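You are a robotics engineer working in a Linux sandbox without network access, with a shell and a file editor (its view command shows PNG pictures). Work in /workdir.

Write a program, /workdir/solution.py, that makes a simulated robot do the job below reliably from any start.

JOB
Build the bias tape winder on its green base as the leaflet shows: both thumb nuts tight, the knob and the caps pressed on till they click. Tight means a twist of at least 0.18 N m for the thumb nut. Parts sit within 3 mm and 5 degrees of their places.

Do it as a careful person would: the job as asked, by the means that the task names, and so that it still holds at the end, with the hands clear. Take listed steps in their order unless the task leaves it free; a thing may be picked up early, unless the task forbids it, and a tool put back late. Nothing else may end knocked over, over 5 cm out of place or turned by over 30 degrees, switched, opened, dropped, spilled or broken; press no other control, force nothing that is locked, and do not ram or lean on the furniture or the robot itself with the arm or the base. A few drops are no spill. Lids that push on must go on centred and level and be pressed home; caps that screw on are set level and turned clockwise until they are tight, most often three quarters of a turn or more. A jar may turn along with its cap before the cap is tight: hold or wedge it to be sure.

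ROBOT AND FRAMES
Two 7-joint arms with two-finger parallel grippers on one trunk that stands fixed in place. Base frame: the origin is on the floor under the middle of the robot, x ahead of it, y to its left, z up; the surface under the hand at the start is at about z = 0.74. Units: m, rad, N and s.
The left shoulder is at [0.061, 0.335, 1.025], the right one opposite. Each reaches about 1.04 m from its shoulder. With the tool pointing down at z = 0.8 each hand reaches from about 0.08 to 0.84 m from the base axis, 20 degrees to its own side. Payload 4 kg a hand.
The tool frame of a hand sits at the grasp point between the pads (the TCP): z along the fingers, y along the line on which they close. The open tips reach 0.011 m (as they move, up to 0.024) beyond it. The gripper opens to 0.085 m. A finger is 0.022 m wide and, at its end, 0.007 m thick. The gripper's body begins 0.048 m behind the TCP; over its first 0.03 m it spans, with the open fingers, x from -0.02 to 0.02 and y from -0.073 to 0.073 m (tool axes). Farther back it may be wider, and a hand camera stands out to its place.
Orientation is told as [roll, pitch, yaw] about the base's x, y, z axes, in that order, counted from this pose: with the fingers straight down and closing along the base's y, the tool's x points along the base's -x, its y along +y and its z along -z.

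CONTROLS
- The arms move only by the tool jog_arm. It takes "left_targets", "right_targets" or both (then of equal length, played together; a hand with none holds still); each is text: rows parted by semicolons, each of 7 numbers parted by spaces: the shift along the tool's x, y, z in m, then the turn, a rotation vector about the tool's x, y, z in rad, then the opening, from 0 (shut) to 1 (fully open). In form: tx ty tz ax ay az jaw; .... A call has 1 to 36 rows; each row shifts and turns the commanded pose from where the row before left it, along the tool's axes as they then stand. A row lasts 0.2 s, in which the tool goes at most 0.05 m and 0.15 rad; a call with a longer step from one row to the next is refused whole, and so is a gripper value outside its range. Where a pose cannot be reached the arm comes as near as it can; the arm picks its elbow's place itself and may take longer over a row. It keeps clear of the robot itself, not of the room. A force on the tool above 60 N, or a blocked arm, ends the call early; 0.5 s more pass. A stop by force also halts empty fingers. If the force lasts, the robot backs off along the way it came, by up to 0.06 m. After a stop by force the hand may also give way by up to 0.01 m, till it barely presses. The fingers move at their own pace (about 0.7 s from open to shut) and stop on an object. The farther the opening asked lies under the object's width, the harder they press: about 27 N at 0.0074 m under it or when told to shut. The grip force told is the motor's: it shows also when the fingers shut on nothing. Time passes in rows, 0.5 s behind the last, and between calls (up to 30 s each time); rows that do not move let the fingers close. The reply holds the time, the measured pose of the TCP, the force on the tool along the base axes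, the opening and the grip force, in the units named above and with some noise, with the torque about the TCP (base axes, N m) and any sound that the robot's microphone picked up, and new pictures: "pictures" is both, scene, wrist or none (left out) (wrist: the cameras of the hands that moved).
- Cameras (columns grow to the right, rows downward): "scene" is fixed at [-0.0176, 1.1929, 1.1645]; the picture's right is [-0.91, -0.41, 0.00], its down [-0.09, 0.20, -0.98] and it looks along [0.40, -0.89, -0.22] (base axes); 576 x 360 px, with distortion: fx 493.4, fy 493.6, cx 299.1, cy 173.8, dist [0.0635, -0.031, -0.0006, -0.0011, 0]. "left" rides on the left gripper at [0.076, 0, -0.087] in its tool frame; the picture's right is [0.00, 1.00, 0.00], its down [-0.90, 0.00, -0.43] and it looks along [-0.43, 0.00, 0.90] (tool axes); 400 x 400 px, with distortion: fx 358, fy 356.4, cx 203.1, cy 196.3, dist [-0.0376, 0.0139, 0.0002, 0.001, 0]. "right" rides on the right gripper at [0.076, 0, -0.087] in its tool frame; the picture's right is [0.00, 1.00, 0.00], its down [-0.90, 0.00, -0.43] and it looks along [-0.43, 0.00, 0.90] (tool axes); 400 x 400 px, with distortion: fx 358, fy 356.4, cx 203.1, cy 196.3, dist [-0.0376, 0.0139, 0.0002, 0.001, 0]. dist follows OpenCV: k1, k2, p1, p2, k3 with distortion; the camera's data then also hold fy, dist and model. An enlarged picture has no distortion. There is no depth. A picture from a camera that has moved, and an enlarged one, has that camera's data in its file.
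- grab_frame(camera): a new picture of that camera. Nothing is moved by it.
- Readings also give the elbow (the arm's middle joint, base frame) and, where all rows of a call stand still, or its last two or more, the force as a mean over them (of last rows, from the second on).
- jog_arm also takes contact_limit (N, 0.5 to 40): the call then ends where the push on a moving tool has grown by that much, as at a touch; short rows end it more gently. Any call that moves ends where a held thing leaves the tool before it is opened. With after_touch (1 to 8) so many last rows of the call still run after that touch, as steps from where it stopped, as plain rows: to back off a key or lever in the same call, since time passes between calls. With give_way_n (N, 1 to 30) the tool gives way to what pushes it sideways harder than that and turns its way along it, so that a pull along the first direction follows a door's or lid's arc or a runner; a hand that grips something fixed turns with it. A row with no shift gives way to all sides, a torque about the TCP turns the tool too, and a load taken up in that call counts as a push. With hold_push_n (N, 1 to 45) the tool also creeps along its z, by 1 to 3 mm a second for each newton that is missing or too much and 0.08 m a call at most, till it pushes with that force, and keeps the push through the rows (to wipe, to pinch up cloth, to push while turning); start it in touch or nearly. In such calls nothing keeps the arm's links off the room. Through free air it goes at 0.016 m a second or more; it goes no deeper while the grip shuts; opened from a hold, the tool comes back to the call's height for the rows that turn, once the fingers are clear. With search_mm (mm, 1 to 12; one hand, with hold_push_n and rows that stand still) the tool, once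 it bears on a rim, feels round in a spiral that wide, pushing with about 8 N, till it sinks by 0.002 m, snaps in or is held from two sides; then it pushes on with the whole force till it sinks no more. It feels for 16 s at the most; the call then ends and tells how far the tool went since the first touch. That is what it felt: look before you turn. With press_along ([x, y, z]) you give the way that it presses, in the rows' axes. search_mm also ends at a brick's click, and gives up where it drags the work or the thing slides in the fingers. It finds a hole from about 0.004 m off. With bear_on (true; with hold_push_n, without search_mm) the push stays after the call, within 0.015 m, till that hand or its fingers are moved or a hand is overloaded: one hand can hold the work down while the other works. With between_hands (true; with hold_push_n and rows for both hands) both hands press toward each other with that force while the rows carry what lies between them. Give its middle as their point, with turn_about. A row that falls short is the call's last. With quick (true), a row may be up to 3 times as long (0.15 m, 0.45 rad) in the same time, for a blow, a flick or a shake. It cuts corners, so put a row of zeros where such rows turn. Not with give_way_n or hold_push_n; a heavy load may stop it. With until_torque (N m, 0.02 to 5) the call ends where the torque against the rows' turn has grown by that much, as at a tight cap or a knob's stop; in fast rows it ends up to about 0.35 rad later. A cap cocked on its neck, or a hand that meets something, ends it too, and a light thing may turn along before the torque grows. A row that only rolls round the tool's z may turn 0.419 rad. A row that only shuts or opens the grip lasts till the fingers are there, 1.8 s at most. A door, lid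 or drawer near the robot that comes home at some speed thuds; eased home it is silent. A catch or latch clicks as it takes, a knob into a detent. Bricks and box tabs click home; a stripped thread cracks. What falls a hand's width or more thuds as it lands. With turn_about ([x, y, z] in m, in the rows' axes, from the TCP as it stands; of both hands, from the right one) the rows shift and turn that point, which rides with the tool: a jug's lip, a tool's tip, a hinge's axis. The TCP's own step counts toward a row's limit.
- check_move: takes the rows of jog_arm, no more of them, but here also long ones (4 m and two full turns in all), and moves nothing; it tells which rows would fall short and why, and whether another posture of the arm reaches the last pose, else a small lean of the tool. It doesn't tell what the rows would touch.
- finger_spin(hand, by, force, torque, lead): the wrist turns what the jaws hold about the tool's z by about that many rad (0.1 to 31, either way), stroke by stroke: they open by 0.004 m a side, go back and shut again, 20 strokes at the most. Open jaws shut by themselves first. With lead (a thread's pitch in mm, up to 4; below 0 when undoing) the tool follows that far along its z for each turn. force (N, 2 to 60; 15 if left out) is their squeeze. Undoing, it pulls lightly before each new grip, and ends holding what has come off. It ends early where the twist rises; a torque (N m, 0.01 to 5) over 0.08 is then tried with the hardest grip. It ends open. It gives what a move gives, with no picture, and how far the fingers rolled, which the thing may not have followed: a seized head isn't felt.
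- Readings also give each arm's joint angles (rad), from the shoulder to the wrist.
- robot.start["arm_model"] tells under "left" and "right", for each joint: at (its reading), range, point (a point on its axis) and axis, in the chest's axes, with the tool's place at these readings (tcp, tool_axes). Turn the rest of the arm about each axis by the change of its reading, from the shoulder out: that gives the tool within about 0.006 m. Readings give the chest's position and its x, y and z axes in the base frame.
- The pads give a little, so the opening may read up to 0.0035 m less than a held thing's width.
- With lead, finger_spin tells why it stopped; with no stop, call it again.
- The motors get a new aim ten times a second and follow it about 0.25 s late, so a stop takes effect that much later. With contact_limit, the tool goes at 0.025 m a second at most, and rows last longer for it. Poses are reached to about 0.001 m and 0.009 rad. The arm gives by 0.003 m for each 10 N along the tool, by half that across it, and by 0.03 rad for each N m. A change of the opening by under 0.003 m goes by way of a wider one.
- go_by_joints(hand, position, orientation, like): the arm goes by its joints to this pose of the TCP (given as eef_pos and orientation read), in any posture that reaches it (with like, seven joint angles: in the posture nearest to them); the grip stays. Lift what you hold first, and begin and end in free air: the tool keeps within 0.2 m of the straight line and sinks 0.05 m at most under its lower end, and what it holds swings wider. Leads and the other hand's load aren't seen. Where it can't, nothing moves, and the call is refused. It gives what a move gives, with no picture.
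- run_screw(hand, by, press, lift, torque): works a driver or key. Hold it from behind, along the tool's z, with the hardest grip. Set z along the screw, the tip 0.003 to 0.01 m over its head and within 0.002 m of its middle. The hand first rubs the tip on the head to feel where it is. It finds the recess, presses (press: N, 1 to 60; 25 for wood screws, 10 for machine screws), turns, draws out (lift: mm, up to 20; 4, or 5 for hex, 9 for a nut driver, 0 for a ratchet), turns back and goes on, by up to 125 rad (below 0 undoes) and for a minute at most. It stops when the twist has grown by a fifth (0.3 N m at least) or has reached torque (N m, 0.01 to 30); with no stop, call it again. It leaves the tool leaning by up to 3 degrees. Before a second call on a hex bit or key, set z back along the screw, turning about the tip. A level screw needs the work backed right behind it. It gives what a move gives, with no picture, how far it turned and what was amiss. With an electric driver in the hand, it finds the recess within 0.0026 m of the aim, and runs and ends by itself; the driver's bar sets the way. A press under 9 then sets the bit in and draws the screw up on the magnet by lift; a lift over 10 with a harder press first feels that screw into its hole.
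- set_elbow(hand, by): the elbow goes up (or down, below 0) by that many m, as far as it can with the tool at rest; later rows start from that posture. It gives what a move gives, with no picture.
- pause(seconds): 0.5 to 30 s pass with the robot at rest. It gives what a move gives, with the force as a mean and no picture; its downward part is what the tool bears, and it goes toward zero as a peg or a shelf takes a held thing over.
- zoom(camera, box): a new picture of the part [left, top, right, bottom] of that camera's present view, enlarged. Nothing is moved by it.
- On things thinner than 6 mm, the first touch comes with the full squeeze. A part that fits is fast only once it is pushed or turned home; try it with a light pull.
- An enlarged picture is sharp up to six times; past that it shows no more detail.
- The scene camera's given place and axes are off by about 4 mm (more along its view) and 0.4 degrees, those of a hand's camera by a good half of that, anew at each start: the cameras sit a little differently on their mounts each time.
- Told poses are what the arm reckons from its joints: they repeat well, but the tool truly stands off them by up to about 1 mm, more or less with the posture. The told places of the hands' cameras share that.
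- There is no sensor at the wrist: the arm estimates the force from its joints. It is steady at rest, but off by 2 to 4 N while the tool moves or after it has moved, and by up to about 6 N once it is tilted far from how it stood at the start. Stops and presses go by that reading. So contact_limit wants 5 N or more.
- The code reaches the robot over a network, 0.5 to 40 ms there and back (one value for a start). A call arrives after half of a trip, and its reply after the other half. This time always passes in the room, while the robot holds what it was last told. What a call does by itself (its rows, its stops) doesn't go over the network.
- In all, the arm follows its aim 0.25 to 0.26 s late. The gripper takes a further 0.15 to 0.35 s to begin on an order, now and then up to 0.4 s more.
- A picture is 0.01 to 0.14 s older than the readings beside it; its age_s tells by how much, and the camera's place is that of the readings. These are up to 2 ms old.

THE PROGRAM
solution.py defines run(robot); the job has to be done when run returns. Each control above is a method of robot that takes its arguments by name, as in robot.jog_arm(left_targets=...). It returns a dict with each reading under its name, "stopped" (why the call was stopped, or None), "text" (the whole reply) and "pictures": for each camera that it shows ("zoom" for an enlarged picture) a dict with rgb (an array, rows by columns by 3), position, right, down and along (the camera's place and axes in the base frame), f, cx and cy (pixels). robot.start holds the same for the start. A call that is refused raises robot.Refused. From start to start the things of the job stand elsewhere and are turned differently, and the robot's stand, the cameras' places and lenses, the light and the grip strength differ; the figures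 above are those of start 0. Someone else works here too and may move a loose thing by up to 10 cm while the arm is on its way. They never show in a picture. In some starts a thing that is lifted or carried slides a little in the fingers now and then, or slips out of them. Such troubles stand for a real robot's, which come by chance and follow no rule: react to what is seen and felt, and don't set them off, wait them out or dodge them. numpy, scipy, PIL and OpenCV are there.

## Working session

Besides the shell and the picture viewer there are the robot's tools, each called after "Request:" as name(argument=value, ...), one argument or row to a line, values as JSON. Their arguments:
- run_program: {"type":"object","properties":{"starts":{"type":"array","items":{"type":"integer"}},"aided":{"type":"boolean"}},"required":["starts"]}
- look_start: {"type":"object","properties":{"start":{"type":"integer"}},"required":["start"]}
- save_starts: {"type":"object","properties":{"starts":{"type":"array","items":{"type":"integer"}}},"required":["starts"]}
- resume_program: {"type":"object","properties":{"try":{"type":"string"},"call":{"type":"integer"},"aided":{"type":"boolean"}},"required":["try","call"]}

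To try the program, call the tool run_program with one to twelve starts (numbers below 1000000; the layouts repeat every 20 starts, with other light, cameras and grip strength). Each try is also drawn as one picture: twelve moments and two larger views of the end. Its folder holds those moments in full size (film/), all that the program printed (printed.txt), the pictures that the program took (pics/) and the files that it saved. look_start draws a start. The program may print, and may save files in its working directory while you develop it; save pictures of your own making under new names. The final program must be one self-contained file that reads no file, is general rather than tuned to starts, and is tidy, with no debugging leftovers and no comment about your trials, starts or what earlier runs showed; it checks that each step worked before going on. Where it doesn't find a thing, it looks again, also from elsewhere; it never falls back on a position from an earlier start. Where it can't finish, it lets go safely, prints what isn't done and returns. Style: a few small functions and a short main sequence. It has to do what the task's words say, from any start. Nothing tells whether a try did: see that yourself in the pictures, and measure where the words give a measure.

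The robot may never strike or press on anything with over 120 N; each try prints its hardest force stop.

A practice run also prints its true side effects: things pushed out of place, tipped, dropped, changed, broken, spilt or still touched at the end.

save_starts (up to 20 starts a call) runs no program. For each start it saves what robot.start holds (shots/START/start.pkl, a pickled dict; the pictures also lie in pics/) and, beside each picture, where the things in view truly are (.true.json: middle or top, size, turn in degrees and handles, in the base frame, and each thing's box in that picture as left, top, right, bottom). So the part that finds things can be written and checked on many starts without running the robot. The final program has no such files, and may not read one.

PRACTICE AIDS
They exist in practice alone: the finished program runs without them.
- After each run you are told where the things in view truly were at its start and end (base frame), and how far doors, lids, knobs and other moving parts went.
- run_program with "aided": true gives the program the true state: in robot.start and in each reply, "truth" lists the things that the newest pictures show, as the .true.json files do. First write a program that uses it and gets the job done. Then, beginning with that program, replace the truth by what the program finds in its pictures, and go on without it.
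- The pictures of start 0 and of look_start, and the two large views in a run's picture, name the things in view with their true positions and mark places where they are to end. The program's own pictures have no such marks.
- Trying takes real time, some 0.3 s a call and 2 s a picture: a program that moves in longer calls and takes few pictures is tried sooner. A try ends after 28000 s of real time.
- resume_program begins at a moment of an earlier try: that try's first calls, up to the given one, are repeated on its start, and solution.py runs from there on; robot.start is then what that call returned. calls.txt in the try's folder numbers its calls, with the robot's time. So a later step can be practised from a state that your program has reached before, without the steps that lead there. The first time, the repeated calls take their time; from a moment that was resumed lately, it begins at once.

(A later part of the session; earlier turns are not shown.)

```bash
cd /workdir && sed -e 's/; the commanded pose now lies on the row.s line, as far along as the tool got//' -e 's/the force on the tool changed by as much as was asked/CONTACT/' runs/012_start0/trace.txt | cut -c1-330
```

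```text
 179    0.0 ===== 9 thumb nut real 0
 182  400.3   fit 0 9 thumb nut/inspect r agr 0.66 inhand [ -0.5   -2.04 -82.19   0.19  -0.07] d [-0.21  0.02  0.    0.    0.    0.93]
 188  410.5   fit 1 9 thumb nut/check_hold r agr 0.64 inhand [ -0.32  -0.09 -27.33   0.16   0.05] d [-0.21 -0.09  0.07  0.   -0.18 -0.09]
 190  414.9   > jog_arm {'contact_limit': 12} z 829.1 F [0.5, -0.6, 1.7] T [0.15, -0.01, -0.04] gap 0.03 stopped in row 10 (right hand): CONTACT
 191  416.3 short 6.67
 195  429.6 stroke [  0.21   0.11  26.5    0.11  -0.11 179.91] [ 1.29  1.1   1.11  1.24 -0.97  1.34 -1.81] [-0.7 -1.5  1.8] [-0.16, -0.22, -0.01] 0.03 9.40
 196  434.6 back   [-0.08  0.71 27.    0.17 -0.11 95.22] [ 0.38  1.16 -1.11  1.19  1.    1.33  1.83] [ 0.6 -2.3  1.5]
 198  440.3 stroke [  0.21   0.21  25.2    0.     0.   179.85] [ 1.29  1.1   1.1   1.24 -0.96  1.33 -1.81] [ 1.1 -0.7  2.1] [-0.04, 0.08, 0.02] 0.03 10.00
 199  445.5 back   [ 0.52  0.51 25.2   0.11  0.   95.22] [ 0.38  1.16 -1.11  1.19  1.    1.33  1.83] [ 0.1 -0.5  1.7]
 201  451.1 stroke [  0.01   0.01  24.    -0.11  -0.11 179.91] [ 1.29  1.11  1.1   1.24 -0.96  1.33 -1.81] [ 0.4 -0.6  2.3] [0.05, -0.07, 0.05] 0.03 10.00
 202  456.3 back   [ 0.52  1.01 24.4   0.17 -0.23 95.28] [ 0.38  1.16 -1.11  1.2   1.    1.33  1.83] [-0.5 -1.4  2. ]
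 204  463.9 stroke [  0.32   0.31  23.3    0.    -0.17 179.91] [ 1.3   1.12  1.14  1.25 -1.    1.35 -1.79] [-0.4 -2.5  2.6] [0.11, 0.05, -0.07] 0.03 9.90
 205  469.2 back   [ 0.42  0.81 23.2   0.11 -0.23 94.99] [ 0.4   1.12 -1.02  1.2   0.93  1.28  1.86] [-0.6 -0.8 -0.4]
 207  474.2   > jog_arm {'until_torque': 0.15} z 818.4 F [-0.6, 0.4, 2.2] T [-0.08, -0.19, -0.02] gap 0.03 stopped in row 5 (right hand): the torque grew by the amount asked; the commanded pose is now the measured one
 207  474.2 stroke [ 0.52  0.31 23.4   0.    0.11 -4.3 ] [ 0.78  0.9  -0.09  1.22  0.08  1.03  0.62] [-0.6  0.4  2.2] [-0.08, -0.19, -0.02] 0.03 9.50
 209  475.4   fit 2 9 thumb nut/inspect r agr 0.53 inhand [  0.87  -0.3  -21.67   0.    -0.  ] d [-0.03 -0.05  1.63  0.   -0.    0.56]
 209  475.4 nut [-141.24   -0.05   42.63    0.     -0.      0.56] [([0.467, 0.108, 0.806], 101.0, 0), ([0.336, -0.149, 0.748], 147.0, 0)]
 210  500.0   > finger_spin {'hand': 'right', 'by': 6, 'lead': 1.25, 'torque': 0.2} z 818.5 F [-0.6, -0.4, 1.9] T [-0.05, -0.08, 0.01] gap 0.04 fingers rolled: 6.004 | strokes: 3
 211  500.0 0.20 [([0.467, 0.108, 0.805], 118.0, 0), ([0.336, -0.149, 0.748], 147.0, 0)]
 212  532.3   > finger_spin {'hand': 'right', 'by': 6, 'lead': 1.25, 'torque': 0.3} z 818.4 F [-0.8, -0.2, 2.6] T [-0.08, -0.13, 0.06] gap 0.04 fingers rolled: 6.004 | strokes: 3
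 213  532.3 0.30 [([0.467, 0.108, 0.804], 134.0, 0), ([0.336, -0.149, 0.748], 147.0, 0)]
 214  564.3   > finger_spin {'hand': 'right', 'by': 6, 'lead': 1.25, 'torque': 0.45} z 818.2 F [-0.3, 0.3, 1.4] T [-0.19, -0.14, 0.03] gap 0.04 fingers rolled: 6.004 | strokes: 3
 215  564.3 0.45 [([0.467, 0.108, 0.803], 151.0, 0), ([0.336, -0.149, 0.748], 147.0, 0)]
 216  594.9   > finger_spin {'hand': 'right', 'by': 6, 'lead': 1.25, 'torque': 0.7} z 819.0 F [-1.5, -1.1, 1.0] T [0.03, -0.19, -0.06] gap 0.04 fingers rolled: 2.897 | strokes: 4 | stopped: it turns too hard, or the strokes slip, at about 0.48 N m
 217  594.9 0.70 [([0.467, 0.108, 0.803], 125.0, 0), ([0.336, -0.149, 0.748], 147.0, 0)]
 218  626.8   > finger_spin {'hand': 'right', 'by': 6, 'lead': 1.25, 'torque': 1.0} z 819.1 F [-0.6, -0.5, 2.7] T [-0.11, -0.16, -0.01] gap 0.04 fingers rolled: 6.004 | strokes: 3
 219  626.8 1.00 [([0.467, 0.108, 0.803], 122.0, 0), ([0.336, -0.149, 0.748], 147.0, 0)]
 220  659.3   > finger_spin {'hand': 'right', 'by': 6, 'lead': 1.25, 'torque': 1.5} z 818.7 F [0.4, -0.7, 2.5] T [-0.07, 0.08, -0.1] gap 0.04 fingers rolled: 6.004 | strokes: 4
 221  659.3 1.50 [([0.467, 0.108, 0.803], 121.0, 0), ([0.336, -0.149, 0.748], 147.0, 0)]
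 224  662.3   fit 9 9 thumb nut/inspect r agr 0.68 inhand [ -0.94   0.58 -63.6   -0.09  -0.56] d [-0.05 -0.28  0.2   0.01 -0.    0.45]
 224  662.3 mounted thumb nut [-142.84    0.16   41.2    -0.      0.     75.45]
 224  662.3 ===== 10 guide roller real 457
 227  668.5   fit 10 10 guide roller/inspect r agr 0.81 inhand [  0.09  -0.7  -81.1    0.14   0.25] d [ 0.01  0.18  0.   -0.   -0.    0.54]
 233  678.9   fit 11 10 guide roller/check_hold r agr 0.62 inhand [  0.16  -0.01 -24.5    0.22   0.15] d [ 0.04 -0.01  1.5   0.   -0.47 -0.01]
 235  685.4 short -0.30
 238  688.3   fit 12 10 guide roller/inspect r agr 0.67 inhand [  0.2   -0.03 -65.07   0.     0.  ] d [ 0.25  0.   -0.36 -0.   -0.    0.63]
 238  688.3 mounted guide roller [107.11 -43.55  40.64   0.     0.   120.63]
 238  688.3 ===== 11 crank arm real 490
 243  699.3   fit 13 11 crank arm/inspect l agr 0.75 inhand [  0.32   0.79 -76.8   -0.06   0.4 ] d [-0.13  0.14 -0.    0.    0.   -0.26]
 249  712.4   fit 14 11 crank arm/check_hold l agr 0.73 inhand [  0.88  -0.   -23.58  -0.11   0.75] d [ 0.13 -0.   -0.18 -0.   -0.35 -0.03]
 251  717.8   > jog_arm {'contact_limit': 12} z 830.0 F [-2.8, 1.1, 1.0] T [-0.04, -0.31, 0.18] gap 0.03 stopped in row 15 (left hand): CONTACT
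 252  719.4   > jog_arm {'contact_limit': 12} z 829.5 F [-1.0, 0.3, 0.7] T [0.03, -0.04, 0.11] gap 0.03 stopped in row 5 (left hand): CONTACT
 252  719.4 short 8.92
 255  722.3   fit 15 11 crank arm/inspect l agr 0.68 inhand [  2.59   0.62 -72.7   -0.16   0.57] d [ 0.02  0.57 -0.02 -0.01 -0.    0.65]
 255  722.3 mounted crank arm [-68.52   0.13  42.98   0.01   0.     0.41]
 255  722.3 ===== 12 lower reel flange real 526
 260  733.3   fit 16 12 lower reel flange/inspect r agr 0.81 inhand [ -0.58   0.16 -81.6   -0.     0.  ] d [ 0.3   0.04  0.    0.   -0.    0.92]
 266  744.9   fit 17 12 lower reel flange/check_hold r agr 0.78 inhand [ -0.3   -0.05 -27.63   0.16   0.29] d [-0.11 -0.05  0.07  0.   -0.22 -0.13]
 268  753.4 short -0.12
 271  756.3   fit 18 12 lower reel flange/inspect r agr 0.83 inhand [  0.28   0.2  -66.86   0.04   0.3 ] d [ 0.13 -0.24  0.44 -0.01 -0.    3.12]
 271  756.3 mounted lower reel flange [  60.1     0.42   43.44   -0.     -0.   -179.84]
 271  756.3 ===== 13 knob real 566
 276  772.2   fit 19 13 knob/inspect l agr 0.49 inhand [  1.37  -0.27 -88.4   -0.08  -0.28] d [ 0.32 -0.15  0.   -0.    0.    0.6 ]
 282  783.0   fit 20 13 knob/check_hold l agr 0.58 inhand [ -0.27   0.04 -34.    -1.53   0.41] d [-0.45  0.04  0.2  -0.    1.76  0.13]
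 284  788.5 short 0.40
 285  790.6   > jog_arm {'hold_push_n': 15} z 836.7 F [-3.8, 1.8, 13.8] T [0.02, -0.11, 0.31] gap 0.02 heard: snap
 285  790.6 push 15 [  1.85   0.82  26.7   -0.17  -1.43 179.87] [-3.8  1.8 13.8]
 286  792.7 push 22 [  2.15   0.72  22.    -0.29  -1.43 179.87] [-2.3  2.2 21.8]
 287  794.9 push 30 [  2.25   1.02  21.7   -0.29  -1.43 179.99] [-6.9  4.2 30.7]
 288  797.0 push 38 [  2.65   1.52  21.3   -0.29  -1.49 179.99] [-8.8  5.1 38.2]
 289  799.1 push 45 [   2.65    1.72   21.1    -0.4    -1.49 -179.95] [-8.7  5.2 44.6]
 290  799.1 [([0.469, -0.013, 0.827], -167.0, 3)] [([0.491, -0.411, 0.748], 156.0, 0), ([0.366, -0.251, 0.748], 14.0, 0)]
 291  802.0   > jog_arm {} z 832.4 F [-2.1, -0.5, -1.2] T [0.14, -0.42, 0.24] gap 0.03 heard: pop
 293  803.5   fit 22 13 knob/inspect l agr 0.45 inhand [ -1.21  -0.56 -35.8   -1.33   0.78] d [-0.01 -0.05  0.29  0.01 -0.    0.32]
 293  803.5 mounted knob [-22.38   1.62  56.29   0.    -0.   105.54]
 293  803.5 ===== 14 reel core real 637
 298  816.4   fit 23 14 reel core/inspect r agr 0.60 inhand [  0.01  -0.15 -84.1   -0.     0.11] d [ 0.55 -0.4   0.    0.    0.   -0.75]
 304  827.3   fit 24 14 reel core/check_hold r agr 0.67 inhand [  0.73   0.   -30.    -0.     0.29] d [-0.39  0.    0.4   0.   -0.18  0.37]
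 306  835.4 short 0.91
 309  838.3   fit 25 14 reel core/inspect r agr 0.62 inhand [  0.75   0.41 -68.52   0.01   0.13] d [-0.5   0.16  1.48 -0.   -0.02  0.85]
 309  838.3 mounted reel core [ 59.75   1.09  47.98   0.     0.02 150.85]
 309  838.3 ===== 15 upper reel flange real 677
 312  843.6   fit 26 15 upper reel flange/inspect r agr 0.77 inhand [  0.12  -0.11 -83.9   -0.08  -0.14] d [ 0.18 -0.05 -0.    0.   -0.    1.4 ]
 318  853.8   fit 27 15 upper reel flange/check_hold r agr 0.65 inhand [  1.03  -0.09 -28.74   0.2    0.15] d [-0.01 -0.09  0.46 -0.   -0.1  -0.17]
 320  859.5 short 1.35
 323  862.3   fit 28 15 upper reel flange/inspect r agr 0.74 inhand [  1.14  -0.18 -68.35   0.19   0.41] d [ 0.16 -0.23  0.85 -0.01 -0.   -0.1 ]
 323  862.3 mounted upper reel flange [ 60.13   0.41  72.35   0.01   0.01 134.9 ]
 323  862.3 ===== 16 cap real 705
 326  869.2   fit 29 16 cap/inspect r agr 0.67 inhand [ -1.13  -0.4  -82.1    0.03   0.11] d [ 0.34 -0.24  0.    0.   -0.   -0.08]
 332  880.8   fit 30 16 cap/check_hold r agr 0.56 inhand [  0.42   0.07 -27.56   0.27   1.05] d [ 0.17  0.07 -0.26  0.   -0.97 -0.04]
 334  884.9 short 1.24
 335  887.0   > jog_arm {'hold_push_n': 15} z 837.7 F [-3.8, -2.0, 13.5] T [-0.23, -0.1, -0.02] gap 0.02 heard: snap
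 335  887.0 push 15 [-0.38  0.27 27.2  -0.11  0.92 -0.12] [-3.8 -2.  13.5]
 336  889.1 push 22 [-1.09  0.08 23.5   0.11  0.97 -0.  ] [-7.8 -2.8 20.9]
 337  891.3 push 30 [-1.29  0.08 23.3   0.11  0.92 -0.  ] [-10.2  -5.2  31. ]
 338  893.4 push 38 [-1.29  0.08 23.3   0.23  0.8  -0.  ] [-11.8  -7.   37.6]
 339  895.6 push 45 [-1.29  0.08 23.2   0.23  0.8  -0.  ] [-14.4  -9.   44.2]
 340  895.6 [([0.469, -0.012, 0.829], -167.0, 1)] [([0.467, 0.033, 0.819], -105.0, 0), ([0.366, -0.251, 0.748], 14.0, 0)]
 341  897.9   > jog_arm {} z 834.8 F [-1.7, 0.6, 0.0] T [-0.19, -0.15, -0.03] gap 0.03 heard: pop
 343  899.5   fit 32 16 cap/inspect r agr 0.59 inhand [  2.12  -0.96 -37.78   0.42   0.72] d [-0.09 -0.23  0.19  0.01 -0.   -0.57]
 343  899.5 mounted cap [ -67.19    0.47   56.69   -0.      0.   -165.57]
 343  899.5 ===== 17 cap real 766
 348  914.0   fit 33 17 cap/inspect l agr 0.68 inhand [  0.58   0.38 -80.6    0.17  -0.05] d [ 0.25 -0.26  0.   -0.   -0.    0.2 ]
 354  925.0   fit 34 17 cap/check_hold l agr 0.68 inhand [ -0.29  -0.02 -26.67   0.22  -0.36] d [ 0.44 -0.02 -0.27 -0.   -0.54 -0.13]
 356  928.9 short 1.03
 357  931.1   > jog_arm {'hold_push_n': 15} z 868.9 F [-4.4, 1.9, 14.8] T [0.31, -0.34, 0.33] gap 0.02 heard: snap
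 357  931.1 push 15 [  -0.16   -0.28   26.4     0.4     0.4  -119.92] [-4.4  1.9 14.8]
 358  933.2 push 22 [   0.14    0.62   22.2     0.4     0.69 -119.8 ] [-5.8  3.  22. ]
 359  935.3 push 30 [   0.24    0.82   21.1     0.29    0.8  -119.86] [-8.   5.1 29.5]
 360  937.5 push 38 [   0.54    1.52   20.      0.92    0.8  -119.8 ] [-10.    9.   38.7]
 361  939.6 push 45 [   0.64    1.62   19.7     0.97    1.03 -119.8 ] [-11.4  11.9  46.1]
 362  939.6 [([0.469, -0.013, 0.828], -164.0, 3)] [([0.467, 0.033, 0.82], -106.0, 0), ([0.467, -0.095, 0.851], 82.0, 0)]
 363  942.4   > jog_arm {} z 863.7 F [-1.7, -0.5, 2.3] T [0.15, -0.33, 0.18] gap 0.03 heard: pop
 365  943.9   fit 36 17 cap/inspect l agr 0.73 inhand [  0.93  -0.81 -31.08   0.03  -0.54] d [-0.09  0.03  0.21 -0.    0.    0.64]
 365  943.9 mounted cap [ 59.47  -0.64  88.72   0.     0.   165.64]
```

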